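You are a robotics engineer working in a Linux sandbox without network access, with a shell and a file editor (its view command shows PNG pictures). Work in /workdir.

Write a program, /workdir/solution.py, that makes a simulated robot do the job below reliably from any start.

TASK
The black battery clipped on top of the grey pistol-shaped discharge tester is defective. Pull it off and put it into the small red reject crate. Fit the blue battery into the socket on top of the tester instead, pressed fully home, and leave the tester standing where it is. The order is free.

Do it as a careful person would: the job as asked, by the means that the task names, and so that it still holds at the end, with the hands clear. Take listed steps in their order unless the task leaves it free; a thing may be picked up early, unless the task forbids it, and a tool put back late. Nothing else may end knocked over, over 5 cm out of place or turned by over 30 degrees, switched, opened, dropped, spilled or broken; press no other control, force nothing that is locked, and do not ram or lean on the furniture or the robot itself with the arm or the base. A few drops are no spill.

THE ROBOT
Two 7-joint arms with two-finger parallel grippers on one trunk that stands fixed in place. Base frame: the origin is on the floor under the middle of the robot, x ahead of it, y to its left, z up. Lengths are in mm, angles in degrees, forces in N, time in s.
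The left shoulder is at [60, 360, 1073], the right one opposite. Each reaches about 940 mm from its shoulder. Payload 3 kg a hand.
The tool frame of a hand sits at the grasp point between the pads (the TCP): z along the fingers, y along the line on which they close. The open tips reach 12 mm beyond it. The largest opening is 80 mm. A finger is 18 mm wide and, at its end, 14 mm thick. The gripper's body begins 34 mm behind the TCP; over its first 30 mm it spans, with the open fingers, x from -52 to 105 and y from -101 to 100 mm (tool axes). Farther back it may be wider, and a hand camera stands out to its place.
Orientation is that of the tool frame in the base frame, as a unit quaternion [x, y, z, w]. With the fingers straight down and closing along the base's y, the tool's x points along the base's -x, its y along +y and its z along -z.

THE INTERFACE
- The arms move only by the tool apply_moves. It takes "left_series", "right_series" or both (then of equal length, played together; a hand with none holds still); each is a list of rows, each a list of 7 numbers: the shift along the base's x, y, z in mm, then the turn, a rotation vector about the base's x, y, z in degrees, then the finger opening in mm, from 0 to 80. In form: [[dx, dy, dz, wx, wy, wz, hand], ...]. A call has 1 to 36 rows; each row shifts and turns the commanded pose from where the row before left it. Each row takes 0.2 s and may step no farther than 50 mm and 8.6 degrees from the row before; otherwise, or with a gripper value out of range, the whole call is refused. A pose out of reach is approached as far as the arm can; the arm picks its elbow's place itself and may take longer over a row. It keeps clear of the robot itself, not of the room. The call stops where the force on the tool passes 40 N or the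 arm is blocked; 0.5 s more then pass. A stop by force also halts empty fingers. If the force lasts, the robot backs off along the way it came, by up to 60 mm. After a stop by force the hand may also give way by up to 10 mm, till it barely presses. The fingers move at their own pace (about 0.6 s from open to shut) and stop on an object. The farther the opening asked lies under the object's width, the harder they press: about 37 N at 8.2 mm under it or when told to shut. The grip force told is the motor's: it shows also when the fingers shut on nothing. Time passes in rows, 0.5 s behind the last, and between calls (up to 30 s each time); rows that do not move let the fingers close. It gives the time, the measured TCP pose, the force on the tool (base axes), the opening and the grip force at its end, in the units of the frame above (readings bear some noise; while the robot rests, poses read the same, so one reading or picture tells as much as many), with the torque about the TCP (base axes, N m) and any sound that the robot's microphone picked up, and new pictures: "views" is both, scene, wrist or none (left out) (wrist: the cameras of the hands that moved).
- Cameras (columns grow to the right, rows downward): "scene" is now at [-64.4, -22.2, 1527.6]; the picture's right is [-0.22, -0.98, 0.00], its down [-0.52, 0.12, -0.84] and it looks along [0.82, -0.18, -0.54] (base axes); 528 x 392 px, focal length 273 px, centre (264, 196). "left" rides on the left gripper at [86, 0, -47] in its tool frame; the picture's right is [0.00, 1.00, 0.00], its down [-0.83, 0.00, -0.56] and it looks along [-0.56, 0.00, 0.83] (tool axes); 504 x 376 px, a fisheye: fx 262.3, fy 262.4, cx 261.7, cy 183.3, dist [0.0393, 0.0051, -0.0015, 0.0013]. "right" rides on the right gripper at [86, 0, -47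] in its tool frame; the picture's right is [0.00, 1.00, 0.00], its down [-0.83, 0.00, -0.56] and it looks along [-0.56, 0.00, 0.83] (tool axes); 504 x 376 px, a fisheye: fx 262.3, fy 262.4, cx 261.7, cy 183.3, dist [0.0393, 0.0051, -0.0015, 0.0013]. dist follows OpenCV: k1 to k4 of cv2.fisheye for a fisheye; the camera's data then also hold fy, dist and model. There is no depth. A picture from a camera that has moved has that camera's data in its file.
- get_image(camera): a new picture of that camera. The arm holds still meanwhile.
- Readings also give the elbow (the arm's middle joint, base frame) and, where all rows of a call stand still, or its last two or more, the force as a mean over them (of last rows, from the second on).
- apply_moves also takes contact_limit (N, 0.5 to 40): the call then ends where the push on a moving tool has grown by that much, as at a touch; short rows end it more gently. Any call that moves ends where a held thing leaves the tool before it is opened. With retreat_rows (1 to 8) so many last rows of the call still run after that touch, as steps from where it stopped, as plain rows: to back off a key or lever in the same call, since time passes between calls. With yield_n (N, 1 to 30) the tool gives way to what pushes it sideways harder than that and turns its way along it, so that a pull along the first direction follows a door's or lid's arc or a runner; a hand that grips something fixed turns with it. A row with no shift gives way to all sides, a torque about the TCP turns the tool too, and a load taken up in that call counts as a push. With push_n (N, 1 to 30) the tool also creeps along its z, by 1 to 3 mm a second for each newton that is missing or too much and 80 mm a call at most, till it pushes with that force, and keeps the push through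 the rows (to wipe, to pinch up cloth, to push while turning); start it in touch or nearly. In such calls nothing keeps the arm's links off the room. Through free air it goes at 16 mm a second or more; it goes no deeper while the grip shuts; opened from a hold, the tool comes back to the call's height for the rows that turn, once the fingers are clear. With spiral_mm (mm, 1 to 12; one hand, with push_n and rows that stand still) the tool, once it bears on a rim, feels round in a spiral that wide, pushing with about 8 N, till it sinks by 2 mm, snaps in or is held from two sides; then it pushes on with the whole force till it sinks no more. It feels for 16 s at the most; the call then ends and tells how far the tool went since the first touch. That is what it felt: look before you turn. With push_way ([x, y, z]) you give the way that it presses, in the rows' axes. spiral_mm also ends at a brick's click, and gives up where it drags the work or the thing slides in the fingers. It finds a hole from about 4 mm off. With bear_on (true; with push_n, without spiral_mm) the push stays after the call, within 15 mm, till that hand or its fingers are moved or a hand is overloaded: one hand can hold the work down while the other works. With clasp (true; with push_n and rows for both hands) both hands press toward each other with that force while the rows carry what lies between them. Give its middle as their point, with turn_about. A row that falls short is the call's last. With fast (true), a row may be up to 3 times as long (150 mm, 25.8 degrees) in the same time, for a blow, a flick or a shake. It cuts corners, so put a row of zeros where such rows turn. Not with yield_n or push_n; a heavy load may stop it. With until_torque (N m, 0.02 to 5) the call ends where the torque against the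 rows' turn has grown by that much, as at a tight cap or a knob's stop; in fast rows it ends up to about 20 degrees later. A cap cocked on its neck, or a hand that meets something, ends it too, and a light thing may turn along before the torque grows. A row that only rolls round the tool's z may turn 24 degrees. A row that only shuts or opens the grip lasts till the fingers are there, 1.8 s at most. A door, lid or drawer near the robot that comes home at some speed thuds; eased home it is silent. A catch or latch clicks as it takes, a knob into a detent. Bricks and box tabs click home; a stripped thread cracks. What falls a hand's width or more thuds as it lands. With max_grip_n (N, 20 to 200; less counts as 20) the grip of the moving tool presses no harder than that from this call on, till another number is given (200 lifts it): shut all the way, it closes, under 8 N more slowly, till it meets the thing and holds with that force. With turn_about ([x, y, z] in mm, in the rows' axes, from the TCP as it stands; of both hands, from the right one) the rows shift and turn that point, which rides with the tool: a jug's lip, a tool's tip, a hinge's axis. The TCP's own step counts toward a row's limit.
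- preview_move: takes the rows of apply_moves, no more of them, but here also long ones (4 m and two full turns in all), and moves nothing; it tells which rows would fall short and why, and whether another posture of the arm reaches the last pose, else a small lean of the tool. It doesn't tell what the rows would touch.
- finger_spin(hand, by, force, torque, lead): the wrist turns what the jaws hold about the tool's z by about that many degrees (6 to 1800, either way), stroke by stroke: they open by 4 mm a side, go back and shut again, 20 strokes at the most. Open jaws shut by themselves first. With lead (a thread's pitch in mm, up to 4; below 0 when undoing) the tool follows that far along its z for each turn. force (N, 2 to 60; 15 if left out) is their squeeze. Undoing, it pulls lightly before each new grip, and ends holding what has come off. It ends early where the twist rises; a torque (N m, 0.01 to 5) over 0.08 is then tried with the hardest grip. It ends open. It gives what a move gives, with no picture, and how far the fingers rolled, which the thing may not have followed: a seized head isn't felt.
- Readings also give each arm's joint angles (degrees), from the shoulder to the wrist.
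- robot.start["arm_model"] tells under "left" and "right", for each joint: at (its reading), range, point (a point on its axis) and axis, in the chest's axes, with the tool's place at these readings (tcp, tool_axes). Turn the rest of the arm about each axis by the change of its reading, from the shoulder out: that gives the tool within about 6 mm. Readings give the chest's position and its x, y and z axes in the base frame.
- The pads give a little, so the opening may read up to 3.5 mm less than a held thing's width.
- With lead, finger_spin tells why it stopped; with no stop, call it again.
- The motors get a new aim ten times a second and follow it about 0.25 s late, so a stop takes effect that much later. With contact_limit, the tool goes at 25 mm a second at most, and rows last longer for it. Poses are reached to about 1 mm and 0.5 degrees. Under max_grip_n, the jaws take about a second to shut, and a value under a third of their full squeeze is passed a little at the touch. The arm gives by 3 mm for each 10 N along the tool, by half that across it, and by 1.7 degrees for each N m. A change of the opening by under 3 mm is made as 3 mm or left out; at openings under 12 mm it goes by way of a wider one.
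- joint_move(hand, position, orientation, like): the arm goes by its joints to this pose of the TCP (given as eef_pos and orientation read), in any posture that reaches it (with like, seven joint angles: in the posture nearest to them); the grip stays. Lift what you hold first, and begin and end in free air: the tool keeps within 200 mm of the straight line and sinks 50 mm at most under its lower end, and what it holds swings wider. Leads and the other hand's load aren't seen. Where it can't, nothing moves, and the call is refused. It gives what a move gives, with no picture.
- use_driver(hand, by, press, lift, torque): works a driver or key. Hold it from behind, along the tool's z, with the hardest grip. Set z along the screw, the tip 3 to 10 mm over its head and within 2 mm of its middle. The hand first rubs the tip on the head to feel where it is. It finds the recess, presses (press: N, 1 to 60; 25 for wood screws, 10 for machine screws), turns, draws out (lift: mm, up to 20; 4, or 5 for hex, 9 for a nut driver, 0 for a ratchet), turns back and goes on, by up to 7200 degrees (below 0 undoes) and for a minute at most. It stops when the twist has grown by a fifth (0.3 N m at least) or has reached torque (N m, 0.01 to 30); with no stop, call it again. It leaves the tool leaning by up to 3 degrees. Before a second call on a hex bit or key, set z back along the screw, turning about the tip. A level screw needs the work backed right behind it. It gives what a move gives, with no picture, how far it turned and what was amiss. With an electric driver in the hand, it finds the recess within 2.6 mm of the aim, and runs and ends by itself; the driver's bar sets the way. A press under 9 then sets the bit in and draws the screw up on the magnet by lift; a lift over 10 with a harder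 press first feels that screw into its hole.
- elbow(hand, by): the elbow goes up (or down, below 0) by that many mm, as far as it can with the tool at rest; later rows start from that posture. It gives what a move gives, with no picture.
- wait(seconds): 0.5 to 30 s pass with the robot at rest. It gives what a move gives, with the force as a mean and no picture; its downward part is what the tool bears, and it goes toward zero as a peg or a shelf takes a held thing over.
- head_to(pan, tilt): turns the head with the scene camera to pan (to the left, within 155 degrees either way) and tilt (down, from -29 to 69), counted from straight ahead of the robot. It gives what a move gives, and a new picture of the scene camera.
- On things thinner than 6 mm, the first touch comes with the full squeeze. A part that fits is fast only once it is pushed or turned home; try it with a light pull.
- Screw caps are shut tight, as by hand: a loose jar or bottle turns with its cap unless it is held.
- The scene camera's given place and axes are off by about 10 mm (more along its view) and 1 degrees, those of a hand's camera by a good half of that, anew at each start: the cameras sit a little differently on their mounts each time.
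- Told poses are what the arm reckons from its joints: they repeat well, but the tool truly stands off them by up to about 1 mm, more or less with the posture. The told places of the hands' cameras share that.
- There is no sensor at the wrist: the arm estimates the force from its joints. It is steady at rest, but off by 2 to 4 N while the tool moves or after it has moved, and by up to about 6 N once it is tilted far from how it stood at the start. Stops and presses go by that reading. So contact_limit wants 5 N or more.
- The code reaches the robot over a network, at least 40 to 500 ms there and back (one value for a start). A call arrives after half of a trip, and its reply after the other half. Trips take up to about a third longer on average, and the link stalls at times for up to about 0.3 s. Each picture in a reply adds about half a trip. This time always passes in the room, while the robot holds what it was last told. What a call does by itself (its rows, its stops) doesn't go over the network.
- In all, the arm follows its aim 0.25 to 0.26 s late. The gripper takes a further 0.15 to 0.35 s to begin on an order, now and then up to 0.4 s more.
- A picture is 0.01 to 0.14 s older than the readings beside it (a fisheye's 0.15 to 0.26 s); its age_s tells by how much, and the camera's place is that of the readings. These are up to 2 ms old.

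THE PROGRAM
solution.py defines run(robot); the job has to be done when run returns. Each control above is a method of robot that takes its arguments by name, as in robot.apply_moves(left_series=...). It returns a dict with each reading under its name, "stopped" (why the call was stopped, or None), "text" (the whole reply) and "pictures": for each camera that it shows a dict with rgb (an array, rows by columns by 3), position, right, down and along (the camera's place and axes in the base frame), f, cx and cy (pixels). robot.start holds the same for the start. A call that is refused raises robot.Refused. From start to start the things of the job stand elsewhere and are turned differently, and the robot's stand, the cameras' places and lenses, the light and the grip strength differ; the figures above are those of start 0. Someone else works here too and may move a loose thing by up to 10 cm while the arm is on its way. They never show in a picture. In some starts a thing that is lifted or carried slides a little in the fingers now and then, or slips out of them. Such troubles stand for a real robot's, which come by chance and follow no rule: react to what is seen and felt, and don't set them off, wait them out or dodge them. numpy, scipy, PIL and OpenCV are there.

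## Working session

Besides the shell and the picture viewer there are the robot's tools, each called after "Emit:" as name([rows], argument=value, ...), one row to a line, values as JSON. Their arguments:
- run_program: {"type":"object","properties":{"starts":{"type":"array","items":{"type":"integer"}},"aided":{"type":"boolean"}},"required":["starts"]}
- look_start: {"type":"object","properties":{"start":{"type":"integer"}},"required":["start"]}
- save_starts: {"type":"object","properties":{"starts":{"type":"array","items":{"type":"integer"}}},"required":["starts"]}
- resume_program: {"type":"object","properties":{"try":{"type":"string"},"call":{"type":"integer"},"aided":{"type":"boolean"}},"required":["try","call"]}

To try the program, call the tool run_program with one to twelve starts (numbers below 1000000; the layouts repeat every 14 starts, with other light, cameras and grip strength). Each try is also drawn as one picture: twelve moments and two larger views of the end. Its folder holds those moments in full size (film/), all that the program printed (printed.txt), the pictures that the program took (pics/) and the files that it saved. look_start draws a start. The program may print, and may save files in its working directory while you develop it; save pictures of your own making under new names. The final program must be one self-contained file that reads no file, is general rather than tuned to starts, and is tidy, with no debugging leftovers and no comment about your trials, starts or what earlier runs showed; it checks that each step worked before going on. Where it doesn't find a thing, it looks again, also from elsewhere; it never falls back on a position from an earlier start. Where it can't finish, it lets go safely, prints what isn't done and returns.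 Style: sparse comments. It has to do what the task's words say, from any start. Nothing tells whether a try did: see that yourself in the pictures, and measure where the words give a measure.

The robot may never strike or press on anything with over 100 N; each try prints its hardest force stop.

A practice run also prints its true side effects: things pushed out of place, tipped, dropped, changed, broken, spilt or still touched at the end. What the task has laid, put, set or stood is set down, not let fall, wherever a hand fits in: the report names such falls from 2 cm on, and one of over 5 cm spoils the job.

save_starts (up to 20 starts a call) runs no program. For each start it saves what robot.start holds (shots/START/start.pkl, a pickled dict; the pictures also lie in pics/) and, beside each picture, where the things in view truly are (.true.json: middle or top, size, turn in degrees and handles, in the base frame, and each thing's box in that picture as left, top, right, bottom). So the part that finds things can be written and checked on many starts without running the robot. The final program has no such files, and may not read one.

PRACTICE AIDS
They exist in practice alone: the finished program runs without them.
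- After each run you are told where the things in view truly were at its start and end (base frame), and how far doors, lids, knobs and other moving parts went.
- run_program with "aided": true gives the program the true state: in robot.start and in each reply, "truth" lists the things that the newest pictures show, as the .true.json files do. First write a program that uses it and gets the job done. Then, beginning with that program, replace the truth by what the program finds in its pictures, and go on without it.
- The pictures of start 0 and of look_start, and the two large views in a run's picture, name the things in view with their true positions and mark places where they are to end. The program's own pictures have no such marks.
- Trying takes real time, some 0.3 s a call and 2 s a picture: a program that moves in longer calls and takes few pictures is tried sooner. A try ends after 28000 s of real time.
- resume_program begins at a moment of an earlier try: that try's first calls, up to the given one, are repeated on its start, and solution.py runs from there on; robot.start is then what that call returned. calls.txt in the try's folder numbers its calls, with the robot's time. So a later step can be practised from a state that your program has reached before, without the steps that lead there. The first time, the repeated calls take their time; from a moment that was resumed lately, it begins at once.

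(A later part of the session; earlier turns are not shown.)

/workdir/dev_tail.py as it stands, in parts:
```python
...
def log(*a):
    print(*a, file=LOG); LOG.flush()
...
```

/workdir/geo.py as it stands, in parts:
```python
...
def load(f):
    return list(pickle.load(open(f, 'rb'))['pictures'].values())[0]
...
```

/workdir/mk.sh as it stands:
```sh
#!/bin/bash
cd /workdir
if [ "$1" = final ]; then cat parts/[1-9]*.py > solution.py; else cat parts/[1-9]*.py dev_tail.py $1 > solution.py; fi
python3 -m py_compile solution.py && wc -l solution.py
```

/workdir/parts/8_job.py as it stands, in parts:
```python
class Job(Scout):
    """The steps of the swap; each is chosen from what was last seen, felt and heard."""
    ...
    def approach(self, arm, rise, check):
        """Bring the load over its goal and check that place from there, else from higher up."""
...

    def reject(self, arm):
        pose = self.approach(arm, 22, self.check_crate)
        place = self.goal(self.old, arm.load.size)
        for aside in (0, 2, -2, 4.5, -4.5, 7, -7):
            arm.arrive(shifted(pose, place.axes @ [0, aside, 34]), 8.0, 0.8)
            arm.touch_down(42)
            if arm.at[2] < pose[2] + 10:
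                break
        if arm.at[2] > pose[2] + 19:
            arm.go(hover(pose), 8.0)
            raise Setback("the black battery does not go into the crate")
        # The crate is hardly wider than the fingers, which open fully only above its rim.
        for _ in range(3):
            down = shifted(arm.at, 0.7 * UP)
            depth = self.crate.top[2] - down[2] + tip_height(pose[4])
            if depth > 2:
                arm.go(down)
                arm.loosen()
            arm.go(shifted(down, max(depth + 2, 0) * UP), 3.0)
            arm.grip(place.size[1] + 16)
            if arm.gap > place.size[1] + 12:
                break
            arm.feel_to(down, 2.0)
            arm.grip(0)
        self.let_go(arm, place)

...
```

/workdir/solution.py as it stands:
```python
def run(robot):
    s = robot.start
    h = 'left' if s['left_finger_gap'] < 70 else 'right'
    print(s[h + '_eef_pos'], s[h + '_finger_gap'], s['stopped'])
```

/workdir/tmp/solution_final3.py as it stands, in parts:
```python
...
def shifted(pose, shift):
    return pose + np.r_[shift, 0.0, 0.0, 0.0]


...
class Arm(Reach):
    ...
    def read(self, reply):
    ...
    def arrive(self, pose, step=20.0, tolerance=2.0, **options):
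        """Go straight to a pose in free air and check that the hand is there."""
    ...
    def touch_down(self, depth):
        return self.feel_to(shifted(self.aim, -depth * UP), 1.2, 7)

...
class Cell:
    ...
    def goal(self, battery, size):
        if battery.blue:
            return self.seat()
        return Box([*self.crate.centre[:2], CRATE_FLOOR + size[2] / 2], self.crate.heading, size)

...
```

```bash
cd /workdir && ./mk.sh final && md5sum solution.py; grep -h "passed" runs/*/log.txt runs/*/printed.txt | cut -c1-260 | head -20; cat x5.py x6.py x7.py; for r in 034_start411 034_start420 034_start510 034_start515 033_start510 033_start515; do echo == $r; awk '/ pry /{c=11} c&&c--' runs/$r/log.txt | cut -c1-75,100-150; done
```

```text
1518 solution.py
072c6a99c929d3d012d1f8a67df6042f  solution.py
      #51 t104.0 l n1 [544.9 347.5 829.4] F [ 0.2  0.2 -0.3] g 52.7 stopped in row 1 (left hand): the force on the tool passed its limit a
      #53 t107.0 l n1 [544.5 347.7 829.6] F [ 0.6 -0.1 -1.2] g 50.4 stopped in row 1 (left hand): the force on the tool passed its limit a
      #62 t119.5 l n3 [678.3 442.9 828. ] F [-1.4  0.7  1.2] g 51.9 stopped in row 3 (left hand): the force on the tool passed its limit a
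      #54 t91.6 l n3 [629.5 254.6 829.4] F [-1.4 -2.1 -0.2] g 52.8 J [-25  31  36] E [-13 -87  12] stopped in row 3 (left hand): the force on the tool passed its limit a
stopped in row 3 (left hand): the force on the tool passed its limit at 40 N (the readings are from after the stop); the commanded pose is now the measured one
21.5 right [639.7, -187.8, 1088.5] err [-0.3  0.2 22.5] F [-0.7, -1.0, 1.4] M [0.11, 0.16, 0.04] gap 80.0 0.0 stopped in row 2 (right hand): the force on the tool passed its limit at 61 N (the readings are from after the stop); the commanded pose is now the me
21.5 right [641.6, -191.5, 1088.3] err [ 1.6 -3.5 22.3] F [1.2, -2.2, 0.4] M [0.16, 0.13, 0.0] gap 58.0 3.4 stopped in row 1 (right hand): the force on the tool passed its limit at 49 N (the reading []
48.3 right [640.5, -188.1, 1088.9] err [ 0.5 -0.1 15.9] F [-0.3, -0.7, 1.6] M [0.14, 0.0, 0.1] gap 0.0 0.9 stopped in row 5 (right hand): the force on the tool passed its limit at 65 N (the reading []
([12, 0], 10) 1080.1 F [-2.4  1.3  1.4] 49.9 [([45.0, 0.0, -138.0], 50.0, 0), ([12.0, 2.0, 14.0], -130.0, 21)]  stopped in row 24 (right hand): the force on the tool passed its limit at 40 N (the readings are from after the stop
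([9, 0], 10) 1079.4 F [-1.   1.8  0.9] 49.9 [([45.0, 0.0, -138.0], 50.0, 0), ([12.0, 1.0, 14.0], -131.0, 21)]  stopped in row 2 (right hand): the force on the tool passed its limit at 40 N (the readings are from after the stop)
[815.7, -131.4, 1065.6] 50.1 stopped in row 2 (right hand): the force on the tool passed its limit at 40 N (the readings are from after the stop); the commanded pose is now the measured one
[739.6, 35.9, 1065.2] 50.0 stopped in row 2 (left hand): the force on the tool passed its limit at 40 N (the readings are from after the stop); the commanded pose is now the measured one

_gb = Arm.go_by
LEFT = {}
def _go_by(self, corners):
    if self.load:
        rng = np.random.default_rng(int(abs(self.robot.start['left_eef_pos'][0]) * 10) + len(LEFT))
        name = self.load.battery.name
        if name not in LEFT: LEFT[name] = rng.uniform(20, 300) if name == 'black' else rng.uniform(100, 480)
        a = self.aim
        for k, b in enumerate(corners):
            d = np.linalg.norm(b[:3] - a[:3])
            if 0 <= LEFT[name] < d:
                p = a + (b - a) * LEFT[name] / d; LEFT[name] = -1
                _gb(self, list(corners[:k]) + [p])
                self.go(p + [0, 0, 0, 0, rng.uniform(-12, 12), rng.uniform(-10, 10)])
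                log('FAKE DROP', name, p); print('drop', name, p[:3].round())
                self.grip(56); self.go(p); self.grip(0)
                return _gb(self, corners[k:])
            if LEFT[name] >= 0: LEFT[name] -= d
            a = b
    return _gb(self, corners)
Arm.go_by = _go_by

_gb = Arm.go_by
ONCE = []
def _go_by(self, corners):
    if self.load and not ONCE:
        ONCE.append(1)
        if self.name == 'left':
            _gb(self, [self.aim + [-100, 150, 0, 0, 0, 0], self.aim + [-290, 260, 0, 0, -10, 0]])
        else:
            _gb(self, corners[:2]); Job.plan_slide = lambda *a: None
            _pl = Job.plan_leg; Job.plan_leg = lambda s, b, *a: _pl(s, b, *a) if b.blue else None
        self.grip(56); self.stay(3); self.grip(0)
    return _gb(self, corners)
Arm.go_by = _go_by

def gun(job):
    job.robot.get_image(camera='scene'); t = TRUE['contact discharge gun']
    log('   GUN', t['centre'], t['yaw'], t.get('tilt'))
_fo = Arm.follow
def _follow(self, *a, **k):
    r = _fo(self, *a, **k)
    if 'pry' in STACK: log('   AT', self.at.round(1))
    return r
Arm.follow = _follow
class Stop(Exception): pass
def _work(self):
    while not any(a.load for a in self.arms) and len(self.setbacks) < 3:
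        if not self.attempt(self.step): self.attempt(self.recover)
Job.work = _work
== 034_start411
  pry left black
      #36 t63.5 l n17 [ 686.6 -216.3 1065.2] F [ 0.5 -1.4  0.4] g 60.0 J [3ntact_limit=7 stopped in row 12 (left hand): the fo
   AT [ 686.6 -216.3 1065.2  -66.9   30.    -0. ]
      #37 t65.3 l n1 [ 686.3 -216.3 1065.2] F [-1.1  0.4  0.2] g 49.9 J [38
   AT [ 686.3 -216.3 1065.2  -67.    30.     0. ]
      #38 t66.3 l n2 [ 686.3 -216.3 1065.2] F [-0.6  1.5  5.9] g 49.9 J [38
   AT [ 686.3 -216.3 1065.2  -67.    30.     0. ]
      #39 t67.5 l n2 [ 685.9 -216.7 1065.2] F [ 2.  -2.3  5.3] g 49.9 J [39
   AT [ 685.9 -216.7 1065.2  -66.9   30.     0.1]
      #40 t68.6 l n2 [ 684.8 -217.2 1065.6] F [ 1.3 -2.9  6.4] g 49.9 J [39
   AT [ 684.8 -217.2 1065.6  -66.9   30.     0.5]
== 034_start420
  pry left black
      #36 t56.2 l n17 [ 639.2 -188.6 1064.6] F [ 1.4 -0.8  1.4] g 60.0 J [  contact_limit=7 stopped in row 13 (left hand): the
   AT [ 639.2 -188.6 1064.6   -4.4   20.1    0.1]
      #37 t57.9 l n1 [ 639.2 -188.4 1064.6] F [0.6 0.1 1.6] g 50.0 J [ 68  
   AT [ 639.2 -188.4 1064.6   -4.3   20.1   -0.1]
      #38 t58.9 l n2 [ 639.2 -188.4 1064.6] F [ 3.  -1.3  6.6] g 50.0 J [ 6
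   AT [ 639.2 -188.4 1064.6   -4.3   20.1   -0.1]
      #39 t59.8 l n2 [ 639.2 -188.4 1064.6] F [ 2.  -0.1  6.7] g 50.0 J [ 6
   AT [ 639.2 -188.4 1064.6   -4.4   19.9    0.1]
      #40 t60.8 l n2 [ 639.1 -189.4 1064.9] F [ 0.1 -0.7  6.1] g 50.0 J [ 6
   AT [ 639.1 -189.4 1064.9   -4.4   20.     0.3]
== 034_start510
  pry right black
      #38 t65.9 r n17 [ 831.6 -172.9 1064.7] F [0.6 1.1 0.9] g 60.1 J [11 3ct_limit=7 stopped in row 13 (right hand): the forc
   AT [ 831.6 -172.9 1064.7  161.5  -20.    -0.2]
      #39 t67.6 r n1 [ 831.7 -172.5 1064.8] F [2.4 2.  0.5] g 50.0 J [11 38
   AT [ 831.7 -172.5 1064.8  161.6  -19.9   -0.1]
      #40 t68.6 r n2 [ 831.6 -172.4 1064.8] F [1.7 1.4 5.3] g 50.0 J [11 38
   AT [ 831.6 -172.4 1064.8  161.6  -19.9   -0.1]
      #41 t69.6 r n2 [ 831.6 -172.4 1064.8] F [-0.4  2.   4.5] g 50.0 J [11
   AT [ 831.6 -172.4 1064.8  161.6  -19.9   -0.1]
      #42 t70.6 r n2 [ 832.2 -171.3 1064.6] F [-0.7  1.3  5.2] g 50.0 J [11
   AT [ 832.2 -171.3 1064.6  161.5  -20.     0.2]
== 034_start515
  pry right black
      #31 t57.7 r n17 [ 879.5  -68.5 1065.4] F [-1.1 -1.4 -0.1] g 60.1 J [1ntact_limit=7 stopped in row 14 (right hand): the f
   AT [ 879.5  -68.5 1065.4   37.6   30.2   -0. ]
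      #32 t59.7 r n1 [ 878.7  -68.1 1065.2] F [-2.6  0.8  0.1] g 50.0 J [17
   AT [ 878.7  -68.1 1065.2   37.4   29.9    0. ]
      #33 t60.9 r n2 [ 878.6  -68.1 1065.1] F [-3.6  1.4  5.3] g 50.0 J [17
   AT [ 878.6  -68.1 1065.1   37.4   29.9    0. ]
      #34 t62.0 r n2 [ 879.4  -68.2 1065.6] F [1.1 2.7 3.6] g 50.0 J [17 53
   AT [ 879.4  -68.2 1065.6   37.4   29.9    0.2]
      #35 t63.2 r n2 [ 880.   -69.5 1065.6] F [1.4 0.4 5.9] g 50.0 J [17 53
   AT [ 880.   -69.5 1065.6   37.5   29.9    0.5]
== 033_start510
  pry right black
      #39 t64.1 r n17 [ 832.1 -172.3 1064.3] F [0.1 1.8 2. ] g 60.1 J [11 3ct_limit=7 stopped in row 13 (right hand): the forc
   AT [ 832.1 -172.3 1064.3  161.3  -20.1   -0. ]
      #40 image scene
   GUN [787.0, -157.0, 925.0] -109.0 0
      #41 t66.0 r n1 [ 832.  -172.2 1064.4] F [-2.6  1.3  2.2] g 50.0 J [11
   AT [ 832.  -172.2 1064.4  161.3  -20.1   -0. ]
      #42 image scene
   GUN [787.0, -157.0, 925.0] -109.0 0
      #43 t67.1 r n2 [ 832.1 -172.1 1064.4] F [-2.1  3.   1.3] g 50.0 J [11
   AT [ 832.1 -172.1 1064.4  161.4  -20.1    0.1]
== 033_start515
  pry right black
      #30 t52.5 r n17 [ 877.3  -68.9 1065.2] F [ 1.5 -1.2 -0.4] g 60.1 J [1ntact_limit=7 stopped in row 14 (right hand): the f
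   AT [ 877.3  -68.9 1065.2   37.    30.    -0. ]
      #31 image scene
   GUN [924.0, -33.0, 925.0] 128.0 0
      #32 t54.8 r n1 [ 877.3  -68.2 1065.6] F [ 0.6 -2.4 -0.6] g 50.2 J [17
   AT [ 877.3  -68.2 1065.6   37.    29.8   -0.3]
      #33 image scene
   GUN [924.0, -33.0, 925.0] 128.0 0
      #34 t56.4 r n2 [ 877.4  -68.4 1065.6] F [-2.4 -3.3  0.3] g 50.2 J [17
   AT [ 877.4  -68.4 1065.6   37.    29.8   -0.3]
```

```bash
cd /workdir && python3 - <<'E'
p='parts/8_job.py'; s=open(p).read()
old='''    def reject(self, arm):
        pose = self.approach(arm, 22, self.check_crate)
        place = self.goal(self.old, arm.load.size)
        for aside in (0, 2, -2, 4.5, -4.5, 7, -7):
            arm.arrive(shifted(pose, place.axes @ [0, aside, 34]), 8.0, 0.8)
            arm.touch_down(42)
            if arm.at[2] < pose[2] + 10:
                break
        if arm.at[2] > pose[2] + 19:
'''
new='''    def sink(self, arm, pose):
        """Feel for the way between the crate's walls; how far above the pose the hand comes to rest."""
        def lower(aside):
            arm.arrive(shifted(pose, self.crate.axes @ [0, aside, 34]), 8.0, 0.8)
            arm.touch_down(42)
            return arm.at[2] - pose[2]

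        heights = {}
        for aside in (0, 2, -2, 4.5, -4.5, 7, -7):
            heights[aside] = lower(aside)
            if heights[aside] < 10:
                return heights[aside]
        return lower(min(heights, key=heights.get))

    def reject(self, arm):
        pose = self.approach(arm, 22, self.check_crate)
        place = self.goal(self.old, arm.load.size)
        if self.sink(arm, pose) > 19:
'''
assert s.count(old)==1
open(p,'w').write(s.replace(old,new))
E
cat > x8.py <<'E'

_sink = Job.sink
def _forced(self, arm, pose):
    _td = arm.touch_down
    def td(d):
        r = _td(d); log('   PECK', (arm.at - pose)[:3] @ self.crate.axes); arm.at = arm.at + [0, 0, 15, 0, 0, 0]; return r
    arm.touch_down = td
    h = _sink(self, arm, pose) - 15
    del arm.touch_down; arm.at = arm.at - [0, 0, 15, 0, 0, 0]
    print('sunk to', round(h, 1))
    return h
Job.sink = _forced
E
./mk.sh x8.py
```

```text
1638 solution.py
```

Emit:
run_program(starts=[600,606])

```text
start 600: the program ran to its end; ended at 216 s after 129 calls; force stops 0; side effects: none; picture: runs/045_start600/film.png
truly, at the start (base frame, mm): contact discharge gun middle [799.0, -176.0, 925.0], turned -20.0 degrees; battery pack middle [815.0, -132.0, 1063.0], turned -20.0 degrees; reject dish middle [615.0, 308.0, 815.0], turned 76.0 degrees; battery pack middle [615.0, -186.0, 813.0], turned 61.0 degrees; contact discharge gun trigger middle [812.0, -141.0, 936.0], slid to -0.0 (shut 0.0, open 6.0)
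truly, at the end (base frame, mm): contact discharge gun middle [800.0, -175.0, 925.0], turned -20.0 degrees; battery pack middle [609.0, 294.0, 817.0], turned -14.0 degrees; reject dish middle [612.0, 308.0, 815.0], turned 76.0 degrees; battery pack middle [816.0, -132.0, 1063.0], turned 160.0 degrees
truly, parts that move: contact discharge gun trigger slides from 0 (shut) to 6 (open) mm: -0 at the start, -0 to -0 on the way, -0 at the end; discharge gun power switch turns from 0 (shut) to 48 (open) degrees: -0 at the start, -0 to -0 on the way, -0 at the end; discharge gun voltage dial turns from 0 (shut) to 180 (open) degrees: 0 at the start, 0 to 0 on the way, 0 at the end
sunk to -1.4
END True True

start 606: the program ran to its end; ended at 224 s after 137 calls; force stops 0; side effects: none; picture: runs/045_start606/film.png
truly, at the start (base frame, mm): contact discharge gun middle [676.0, -307.0, 925.0], turned 50.0 degrees; battery pack middle [640.0, -277.0, 1063.0], turned 50.0 degrees; reject dish middle [630.0, 255.0, 815.0], turned 124.0 degrees; battery pack middle [684.0, -17.0, 813.0], turned -115.0 degrees; discharge gun power switch middle [558.0, -236.0, 981.0], turned to -0.0 degrees (shut 0.0, open 48.0); discharge gun voltage dial middle [582.0, -211.0, 986.0], turned to 0.0 degrees (shut 0.0, open 180.0)
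truly, at the end (base frame, mm): contact discharge gun middle [676.0, -306.0, 925.0], turned 50.0 degrees; battery pack middle [631.0, 256.0, 817.0], turned 33.0 degrees; reject dish middle [631.0, 256.0, 815.0], turned 125.0 degrees; battery pack middle [640.0, -276.0, 1063.0], turned -130.0 degrees; discharge gun power switch middle [558.0, -236.0, 981.0], turned to -0.0 degrees (shut 0.0, open 48.0); discharge gun voltage dial middle [582.0, -210.0, 986.0], turned to 0.0 degrees (shut 0.0, open 180.0)
truly, parts that move: discharge gun power switch turns from 0 (shut) to 48 (open) degrees: -0 at the start, -0 to -0 on the way, -0 at the end; discharge gun voltage dial turns from 0 (shut) to 180 (open) degrees: 0 at the start, 0 to 0 on the way, 0 at the end; contact discharge gun trigger slides from 0 (shut) to 6 (open) mm: -0 at the start, -0 to -0 on the way, -0 at the end
sunk to 0.1
END True True
```

```bash
cd /workdir && grep -h PECK runs/045_start600/log.txt; echo; grep -h PECK runs/045_start606/log.txt; ./mk.sh final && python3 lint.py; md5sum solution.py; grep -n -i "truth\|pickle\|open(" solution.py; cp solution.py tmp/solution_final4.py; rm -rf tmp/parts_final4; cp -r parts tmp/parts_final4
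```

```text
   PECK [ 0.6  0.4 -0.9]
   PECK [ 0.1  1.6 -1. ]
   PECK [ 0.2 -2.4 15.8]
   PECK [-0.   4.6 15.5]
   PECK [ 0.5 -4.8 15.2]
   PECK [ 0.2  6.  15.5]
   PECK [ 0.6 -7.1 15.5]
   PECK [-0.5  2.2 -1.4]

   PECK [-0.4  0.9 -0.3]
   PECK [ 0.3  1.9 -0.4]
   PECK [ 0.3 -1.9 15.9]
   PECK [-0.3  4.9 15.8]
   PECK [ 0.1 -3.9 15.5]
   PECK [-0.1  6.4 16.1]
   PECK [-0.  -6.7 16. ]
   PECK [0.  2.3 0.1]
1527 solution.py
attrs never read set()
long [] trailing []
9a0e1527281a9f23fc3b7e955bcd5ae0  solution.py
```

Emit:
run_program(starts=[700,701,702,703,704,705,706,707,708,709,710,711])

```text
start 700: the program ran to its end; ended at 163 s after 108 calls; force stops 0; side effects: none; picture: runs/046_start700/film.png
truly, at the start (base frame, mm): contact discharge gun middle [686.0, -192.0, 925.0], turned 86.0 degrees; battery pack middle [640.0, -188.0, 1063.0], turned 86.0 degrees; reject dish middle [856.0, 258.0, 815.0], turned 11.0 degrees; battery pack middle [867.0, 66.0, 813.0], turned 26.0 degrees; discharge gun power switch middle [550.0, -202.0, 981.0], turned to -0.0 degrees (shut 0.0, open 48.0); discharge gun voltage dial middle [555.0, -167.0, 986.0], turned to 0.0 degrees (shut 0.0, open 180.0); contact discharge gun trigger middle [649.0, -189.0, 936.0], slid to -0.0 (shut 0.0, open 6.0)
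truly, at the end (base frame, mm): contact discharge gun middle [686.0, -191.0, 925.0], turned 86.0 degrees; battery pack middle [854.0, 258.0, 817.0], turned 101.0 degrees; reject dish middle [855.0, 258.0, 815.0], turned 11.0 degrees; battery pack middle [640.0, -187.0, 1063.0], turned 86.0 degrees; discharge gun power switch middle [550.0, -202.0, 981.0], turned to -0.0 degrees (shut 0.0, open 48.0); discharge gun voltage dial middle [554.0, -167.0, 986.0], turned to 0.0 degrees (shut 0.0, open 180.0)
truly, parts that move: discharge gun power switch turns from 0 (shut) to 48 (open) degrees: -0 at the start, -0 to -0 on the way, -0 at the end; discharge gun voltage dial turns from 0 (shut) to 180 (open) degrees: 0 at the start, 0 to 0 on the way, 0 at the end; contact discharge gun trigger slides from 0 (shut) to 6 (open) mm: -0 at the start, -0 to -0 on the way, -0 at the end

start 701: the program ran to its end; ended at 258 s after 131 calls; force stops 2, the hardest at 40 N; side effects: none; picture: runs/046_start701/film.png
truly, at the start (base frame, mm): contact discharge gun middle [634.0, -212.0, 925.0], turned -104.0 degrees; battery pack middle [679.0, -223.0, 1063.0], turned -104.0 degrees; reject dish middle [587.0, 162.0, 815.0], turned 41.0 degrees; battery pack middle [834.0, -121.0, 813.0], turned 142.0 degrees
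truly, at the end (base frame, mm): contact discharge gun middle [633.0, -212.0, 925.0], turned -104.0 degrees; battery pack middle [586.0, 161.0, 817.0], turned -49.0 degrees; reject dish middle [587.0, 162.0, 815.0], turned 41.0 degrees; battery pack middle [678.0, -223.0, 1063.0], turned -105.0 degrees
truly, parts that move: contact discharge gun trigger slides from 0 (shut) to 6 (open) mm: -0 at the start, -0 to -0 on the way, -0 at the end; discharge gun voltage dial turns from 0 (shut) to 180 (open) degrees: 0 at the start, 0 to 0 on the way, 0 at the end; discharge gun power switch turns from 0 (shut) to 48 (open) degrees: -0 at the start, -0 to -0 on the way, -0 at the end

start 702: the program ran to its end; ended at 194 s after 107 calls; force stops 0; side effects: none; picture: runs/046_start702/film.png
truly, at the start (base frame, mm): contact discharge gun middle [938.0, -263.0, 925.0], turned 64.0 degrees; battery pack middle [896.0, -243.0, 1063.0], turned 64.0 degrees; reject dish middle [591.0, 234.0, 815.0], turned 142.0 degrees; battery pack middle [827.0, -85.0, 813.0], turned 46.0 degrees
truly, at the end (base frame, mm): contact discharge gun middle [938.0, -263.0, 925.0], turned 64.0 degrees; battery pack middle [593.0, 231.0, 817.0], turned 52.0 degrees; reject dish middle [591.0, 233.0, 815.0], turned 142.0 degrees; battery pack middle [896.0, -243.0, 1063.0], turned 64.0 degrees
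truly, parts that move: discharge gun voltage dial turns from 0 (shut) to 180 (open) degrees: 0 at the start, 0 to 0 on the way, 0 at the end; discharge gun power switch turns from 0 (shut) to 48 (open) degrees: -0 at the start, -0 to -0 on the way, -0 at the end; contact discharge gun trigger slides from 0 (shut) to 6 (open) mm: -0 at the start, -0 to -0 on the way, -0 at the end

start 703: the program ran to its end; ended at 161 s after 105 calls; force stops 0; side effects: none; picture: runs/046_start703/film.png
truly, at the start (base frame, mm): contact discharge gun middle [849.0, -170.0, 925.0], turned 162.0 degrees; battery pack middle [835.0, -214.0, 1063.0], turned 162.0 degrees; reject dish middle [625.0, 306.0, 815.0], turned 56.0 degrees; battery pack middle [723.0, 144.0, 813.0], turned -13.0 degrees
truly, at the end (base frame, mm): contact discharge gun middle [850.0, -171.0, 925.0], turned 162.0 degrees; battery pack middle [629.0, 313.0, 817.0], turned 148.0 degrees; reject dish middle [624.0, 306.0, 815.0], turned 57.0 degrees; battery pack middle [835.0, -215.0, 1063.0], turned -17.0 degrees
truly, parts that move: discharge gun voltage dial turns from 0 (shut) to 180 (open) degrees: 0 at the start, 0 to 0 on the way, 0 at the end; discharge gun power switch turns from 0 (shut) to 48 (open) degrees: -0 at the start, -0 to -0 on the way, -0 at the end; contact discharge gun trigger slides from 0 (shut) to 6 (open) mm: -0 at the start, -0 to -0 on the way, -0 at the end

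start 704: the program ran to its end; ended at 200 s after 112 calls; force stops 0; side effects: none; picture: runs/046_start704/film.png
truly, at the start (base frame, mm): contact discharge gun middle [676.0, -307.0, 925.0], turned 50.0 degrees; battery pack middle [640.0, -277.0, 1063.0], turned 50.0 degrees; reject dish middle [630.0, 255.0, 815.0], turned 124.0 degrees; battery pack middle [684.0, -17.0, 813.0], turned -115.0 degrees; discharge gun power switch middle [558.0, -236.0, 981.0], turned to -0.0 degrees (shut 0.0, open 48.0); discharge gun voltage dial middle [582.0, -211.0, 986.0], turned to 0.0 degrees (shut 0.0, open 180.0)
truly, at the end (base frame, mm): contact discharge gun middle [675.0, -306.0, 925.0], turned 50.0 degrees; battery pack middle [631.0, 251.0, 817.0], turned 34.0 degrees; reject dish middle [629.0, 255.0, 815.0], turned 124.0 degrees; battery pack middle [639.0, -276.0, 1063.0], turned -131.0 degrees; discharge gun power switch middle [558.0, -235.0, 981.0], turned to -0.0 degrees (shut 0.0, open 48.0); discharge gun voltage dial middle [582.0, -209.0, 986.0], turned to 0.0 degrees (shut 0.0, open 180.0)
truly, parts that move: discharge gun power switch turns from 0 (shut) to 48 (open) degrees: -0 at the start, -0 to -0 on the way, -0 at the end; discharge gun voltage dial turns from 0 (shut) to 180 (open) degrees: 0 at the start, 0 to 0 on the way, 0 at the end; contact discharge gun trigger slides from 0 (shut) to 6 (open) mm: -0 at the start, -0 to -0 on the way, -0 at the end

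start 705: the program ran to its end; ended at 178 s after 99 calls; force stops 0; side effects: none; picture: runs/046_start705/film.png
truly, at the start (base frame, mm): contact discharge gun middle [667.0, -172.0, 925.0], turned -157.0 degrees; battery pack middle [686.0, -215.0, 1063.0], turned -157.0 degrees; reject dish middle [544.0, 348.0, 815.0], turned 164.0 degrees; battery pack middle [842.0, 231.0, 813.0], turned 83.0 degrees; discharge gun voltage dial middle [708.0, -300.0, 986.0], turned to 0.0 degrees (shut 0.0, open 180.0)
truly, at the end (base frame, mm): contact discharge gun middle [668.0, -173.0, 925.0], turned -157.0 degrees; battery pack middle [548.0, 349.0, 817.0], turned -106.0 degrees; reject dish middle [545.0, 349.0, 815.0], turned 164.0 degrees; battery pack middle [687.0, -216.0, 1063.0], turned 23.0 degrees
truly, parts that move: discharge gun voltage dial turns from 0 (shut) to 180 (open) degrees: 0 at the start, 0 to 0 on the way, 0 at the end

start 706: the program ran to its end; ended at 242 s after 142 calls; force stops 0; side effects: none; picture: runs/046_start706/film.png
truly, at the start (base frame, mm): contact discharge gun middle [787.0, -157.0, 925.0], turned -109.0 degrees; battery pack middle [831.0, -172.0, 1063.0], turned -109.0 degrees; reject dish middle [699.0, 200.0, 815.0], turned -52.0 degrees; battery pack middle [649.0, 58.0, 813.0], turned -145.0 degrees
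truly, at the end (base frame, mm): contact discharge gun middle [787.0, -157.0, 925.0], turned -109.0 degrees; battery pack middle [695.0, 203.0, 817.0], turned -144.0 degrees; reject dish middle [698.0, 200.0, 815.0], turned -53.0 degrees; battery pack middle [831.0, -172.0, 1063.0], turned -109.0 degrees
truly, parts that move: contact discharge gun trigger slides from 0 (shut) to 6 (open) mm: -0 at the start, -0 to -0 on the way, -0 at the end; discharge gun voltage dial turns from 0 (shut) to 180 (open) degrees: 0 at the start, 0 to 0 on the way, 0 at the end; discharge gun power switch turns from 0 (shut) to 48 (open) degrees: -0 at the start, -0 to -0 on the way, -0 at the end

start 707: the program ran to its end; ended at 177 s after 109 calls; force stops 0; side effects: none; picture: runs/046_start707/film.png
truly, at the start (base frame, mm): contact discharge gun middle [695.0, 47.0, 925.0], turned -104.0 degrees; battery pack middle [740.0, 36.0, 1063.0], turned -104.0 degrees; reject dish middle [831.0, 351.0, 815.0], turned 166.0 degrees; battery pack middle [579.0, -122.0, 813.0], turned -175.0 degrees; discharge gun voltage dial middle [821.0, 2.0, 986.0], turned to 0.0 degrees (shut 0.0, open 180.0)
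truly, at the end (base frame, mm): contact discharge gun middle [695.0, 47.0, 925.0], turned -104.0 degrees; battery pack middle [829.0, 352.0, 817.0], turned -102.0 degrees; reject dish middle [831.0, 352.0, 815.0], turned 166.0 degrees; battery pack middle [740.0, 36.0, 1063.0], turned -104.0 degrees
truly, parts that move: discharge gun voltage dial turns from 0 (shut) to 180 (open) degrees: 0 at the start, 0 to 0 on the way, 0 at the end; contact discharge gun trigger slides from 0 (shut) to 6 (open) mm: -0 at the start, -0 to -0 on the way, -0 at the end; discharge gun power switch turns from 0 (shut) to 48 (open) degrees: -0 at the start, -0 to -0 on the way, -0 at the end

start 708: the program ran to its end; ended at 267 s after 155 calls; force stops 0; side effects: none; picture: runs/046_start708/film.png
truly, at the start (base frame, mm): contact discharge gun middle [797.0, -142.0, 925.0], turned -85.0 degrees; battery pack middle [843.0, -138.0, 1063.0], turned -85.0 degrees; reject dish middle [591.0, 421.0, 815.0], turned 30.0 degrees; battery pack middle [551.0, 147.0, 813.0], turned 103.0 degrees
truly, at the end (base frame, mm): contact discharge gun middle [798.0, -141.0, 925.0], turned -85.0 degrees; battery pack middle [590.0, 423.0, 817.0], turned -59.0 degrees; reject dish middle [591.0, 422.0, 815.0], turned 30.0 degrees; battery pack middle [844.0, -137.0, 1063.0], turned 94.0 degrees
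truly, parts that move: contact discharge gun trigger slides from 0 (shut) to 6 (open) mm: -0 at the start, -0 to -0 on the way, -0 at the end; discharge gun voltage dial turns from 0 (shut) to 180 (open) degrees: 0 at the start, 0 to 0 on the way, 0 at the end; discharge gun power switch turns from 0 (shut) to 48 (open) degrees: -0 at the start, -0 to -0 on the way, -0 at the end
Setback: the black battery has been moved.

start 709: the program ran to its end; ended at 177 s after 105 calls; force stops 0; side effects: none; picture: runs/046_start709/film.png
truly, at the start (base frame, mm): contact discharge gun middle [706.0, -179.0, 925.0], turned 52.0 degrees; battery pack middle [669.0, -151.0, 1063.0], turned 52.0 degrees; reject dish middle [626.0, 374.0, 815.0], turned -4.0 degrees; battery pack middle [843.0, 23.0, 813.0], turned -158.0 degrees; discharge gun power switch middle [586.0, -114.0, 981.0], turned to -0.0 degrees (shut 0.0, open 48.0); discharge gun voltage dial middle [609.0, -87.0, 986.0], turned to 0.0 degrees (shut 0.0, open 180.0)
truly, at the end (base frame, mm): contact discharge gun middle [704.0, -179.0, 925.0], turned 52.0 degrees; battery pack middle [628.0, 372.0, 817.0], turned 85.0 degrees; reject dish middle [626.0, 372.0, 815.0], turned -4.0 degrees; battery pack middle [668.0, -150.0, 1063.0], turned -127.0 degrees
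truly, parts that move: discharge gun power switch turns from 0 (shut) to 48 (open) degrees: -0 at the start, -0 to -0 on the way, -0 at the end; discharge gun voltage dial turns from 0 (shut) to 180 (open) degrees: 0 at the start, 0 to 0 on the way, 0 at the end; contact discharge gun trigger slides from 0 (shut) to 6 (open) mm: -0 at the start, -0 to -0 on the way, -0 at the end

start 710: the program ran to its end; ended at 230 s after 128 calls; force stops 0; side effects: none; picture: runs/046_start710/film.png
truly, at the start (base frame, mm): contact discharge gun middle [868.0, -101.0, 925.0], turned 37.0 degrees; battery pack middle [840.0, -64.0, 1063.0], turned 37.0 degrees; reject dish middle [601.0, 385.0, 815.0], turned 135.0 degrees; battery pack middle [694.0, 185.0, 813.0], turned 160.0 degrees
truly, at the end (base frame, mm): contact discharge gun middle [868.0, -100.0, 925.0], turned 37.0 degrees; battery pack middle [602.0, 384.0, 817.0], turned 46.0 degrees; reject dish middle [601.0, 385.0, 815.0], turned 135.0 degrees; battery pack middle [840.0, -63.0, 1063.0], turned -142.0 degrees
truly, parts that move: discharge gun power switch turns from 0 (shut) to 48 (open) degrees: -0 at the start, -0 to -0 on the way, -0 at the end; discharge gun voltage dial turns from 0 (shut) to 180 (open) degrees: 0 at the start, 0 to 0 on the way, 0 at the end
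Setback: the blue battery slipped out of the fingers.

start 711: the program ran to its end; ended at 174 s after 96 calls; force stops 0; side effects: none; picture: runs/046_start711/film.png
truly, at the start (base frame, mm): contact discharge gun middle [924.0, -33.0, 925.0], turned 128.0 degrees; battery pack middle [887.0, -61.0, 1063.0], turned 128.0 degrees; reject dish middle [662.0, 206.0, 815.0], turned -161.0 degrees; battery pack middle [616.0, -64.0, 813.0], turned -86.0 degrees; discharge gun voltage dial middle [810.0, -103.0, 986.0], turned to 0.0 degrees (shut 0.0, open 180.0); discharge gun power switch middle [830.0, -132.0, 981.0], turned to -0.0 degrees (shut 0.0, open 48.0)
truly, at the end (base frame, mm): contact discharge gun middle [924.0, -33.0, 925.0], turned 128.0 degrees; battery pack middle [666.0, 207.0, 817.0], turned 108.0 degrees; reject dish middle [662.0, 205.0, 815.0], turned -161.0 degrees; battery pack middle [887.0, -61.0, 1063.0], turned -52.0 degrees
truly, parts that move: discharge gun voltage dial turns from 0 (shut) to 180 (open) degrees: 0 at the start, 0 to 0 on the way, 0 at the end; discharge gun power switch turns from 0 (shut) to 48 (open) degrees: -0 at the start, -0 to -0 on the way, -0 at the end; contact discharge gun trigger slides from 0 (shut) to 6 (open) mm: -0 at the start, -0 to -0 on the way, -0 at the end
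```

```bash
cd /workdir && python3 - <<'E'
import glob,cv2,numpy as np
ims=[]
for s in range(700,712):
    f=sorted(glob.glob(f'runs/046_start{s}/pics/*scene.png'))[-1]
    im=cv2.imread(f); im=cv2.resize(im,(528,392)); cv2.putText(im,str(s),(8,24),0,0.8,(0,255,255),2); ims.append(im)
cv2.imwrite('tmp/m.png',np.vstack([np.hstack(ims[i:i+4]) for i in (0,4,8)]))
E
md5sum solution.py runs/046_start700/solution.py; grep -n "#" solution.py | grep -v '^\S*|' | head
```

```text
9a0e1527281a9f23fc3b7e955bcd5ae0  solution.py
9a0e1527281a9f23fc3b7e955bcd5ae0  runs/046_start700/solution.py
183:SHADES = " .:-=+*#%@"
184:# The print in the middle of a battery's top, one sign a millimetre.
1358:        # The crate is hardly wider than the fingers, which open fully only above its rim.
```

View /workdir/tmp/m.png

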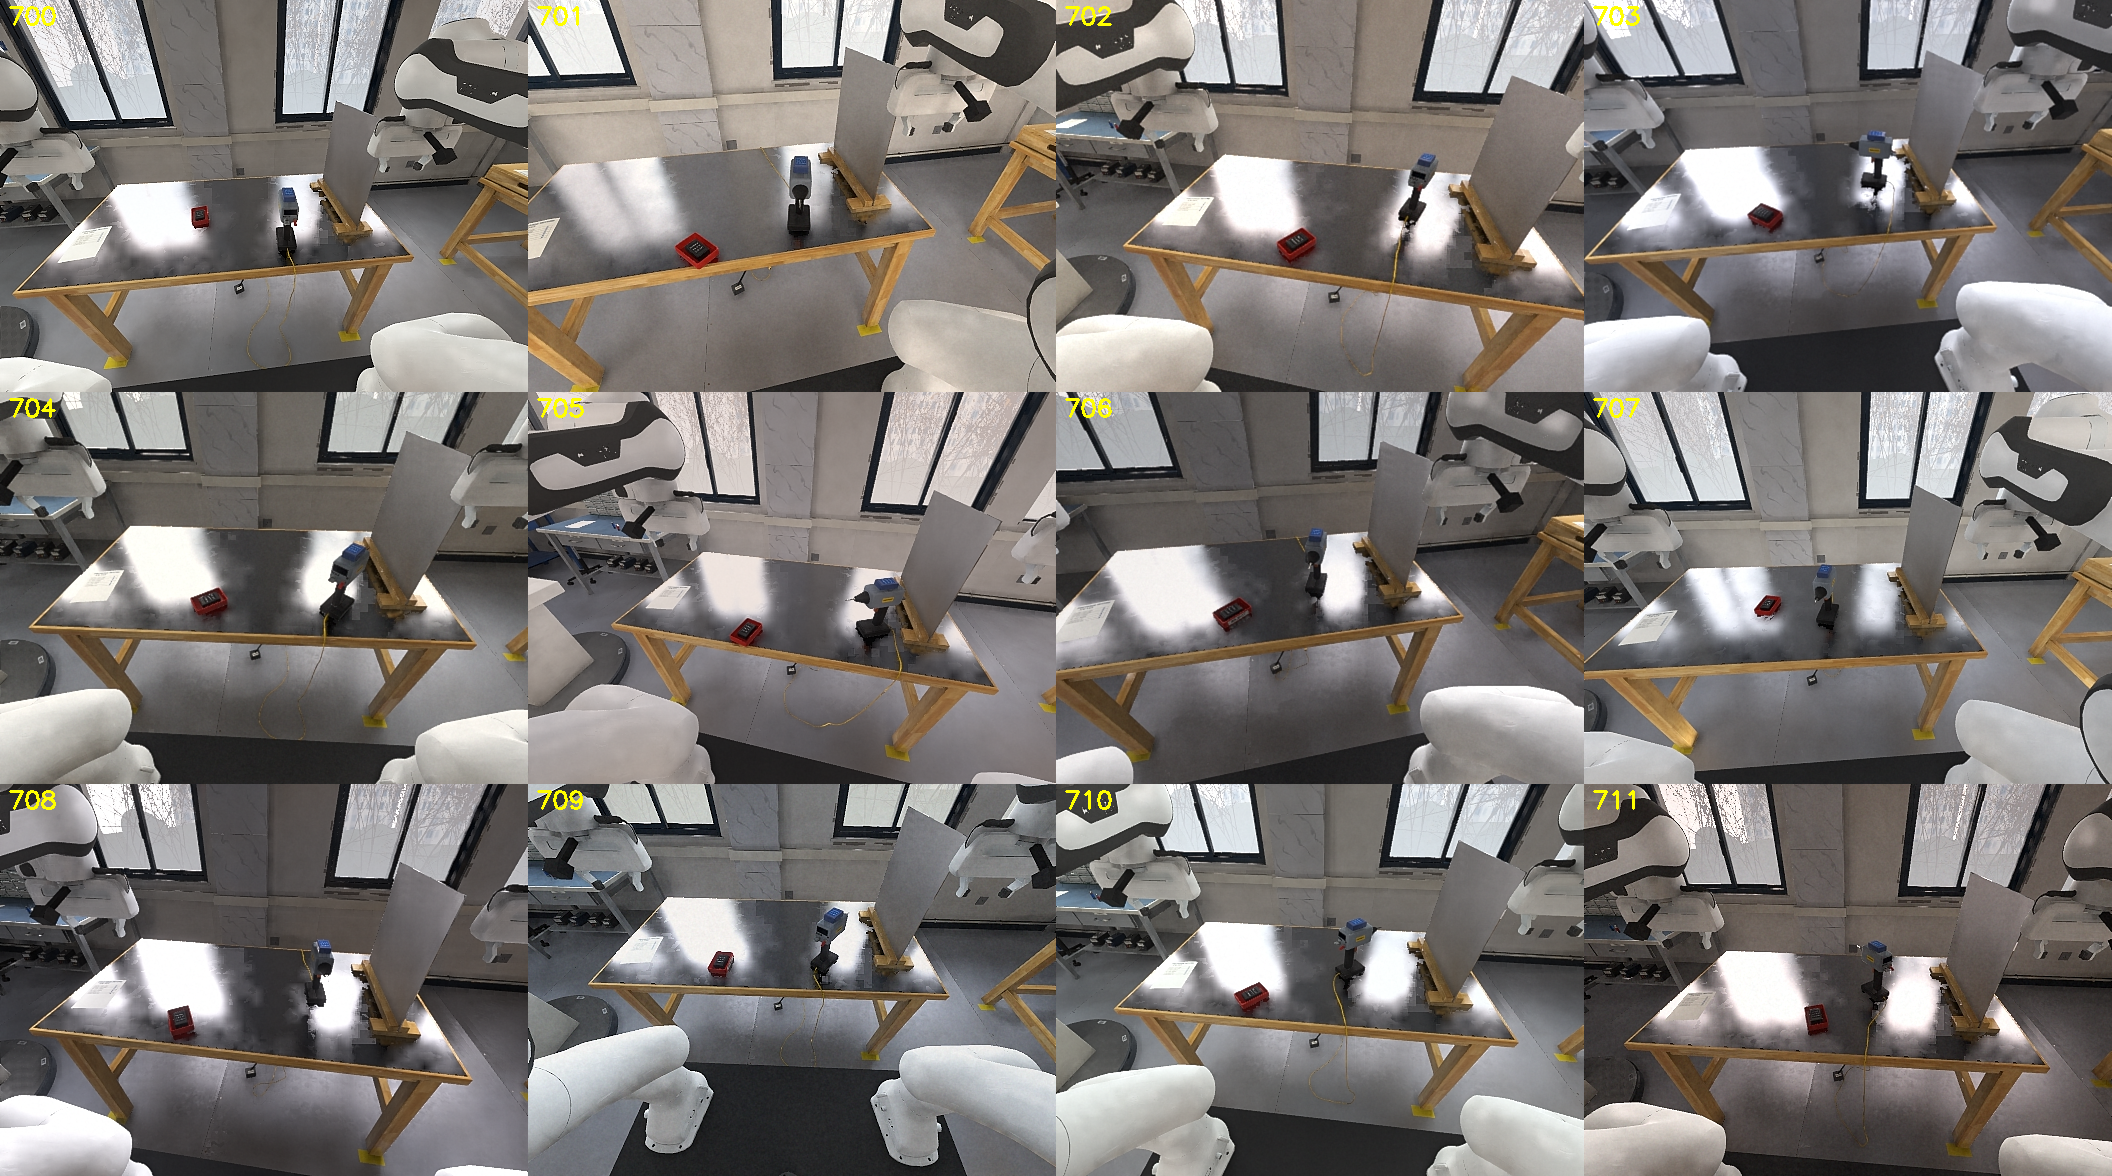

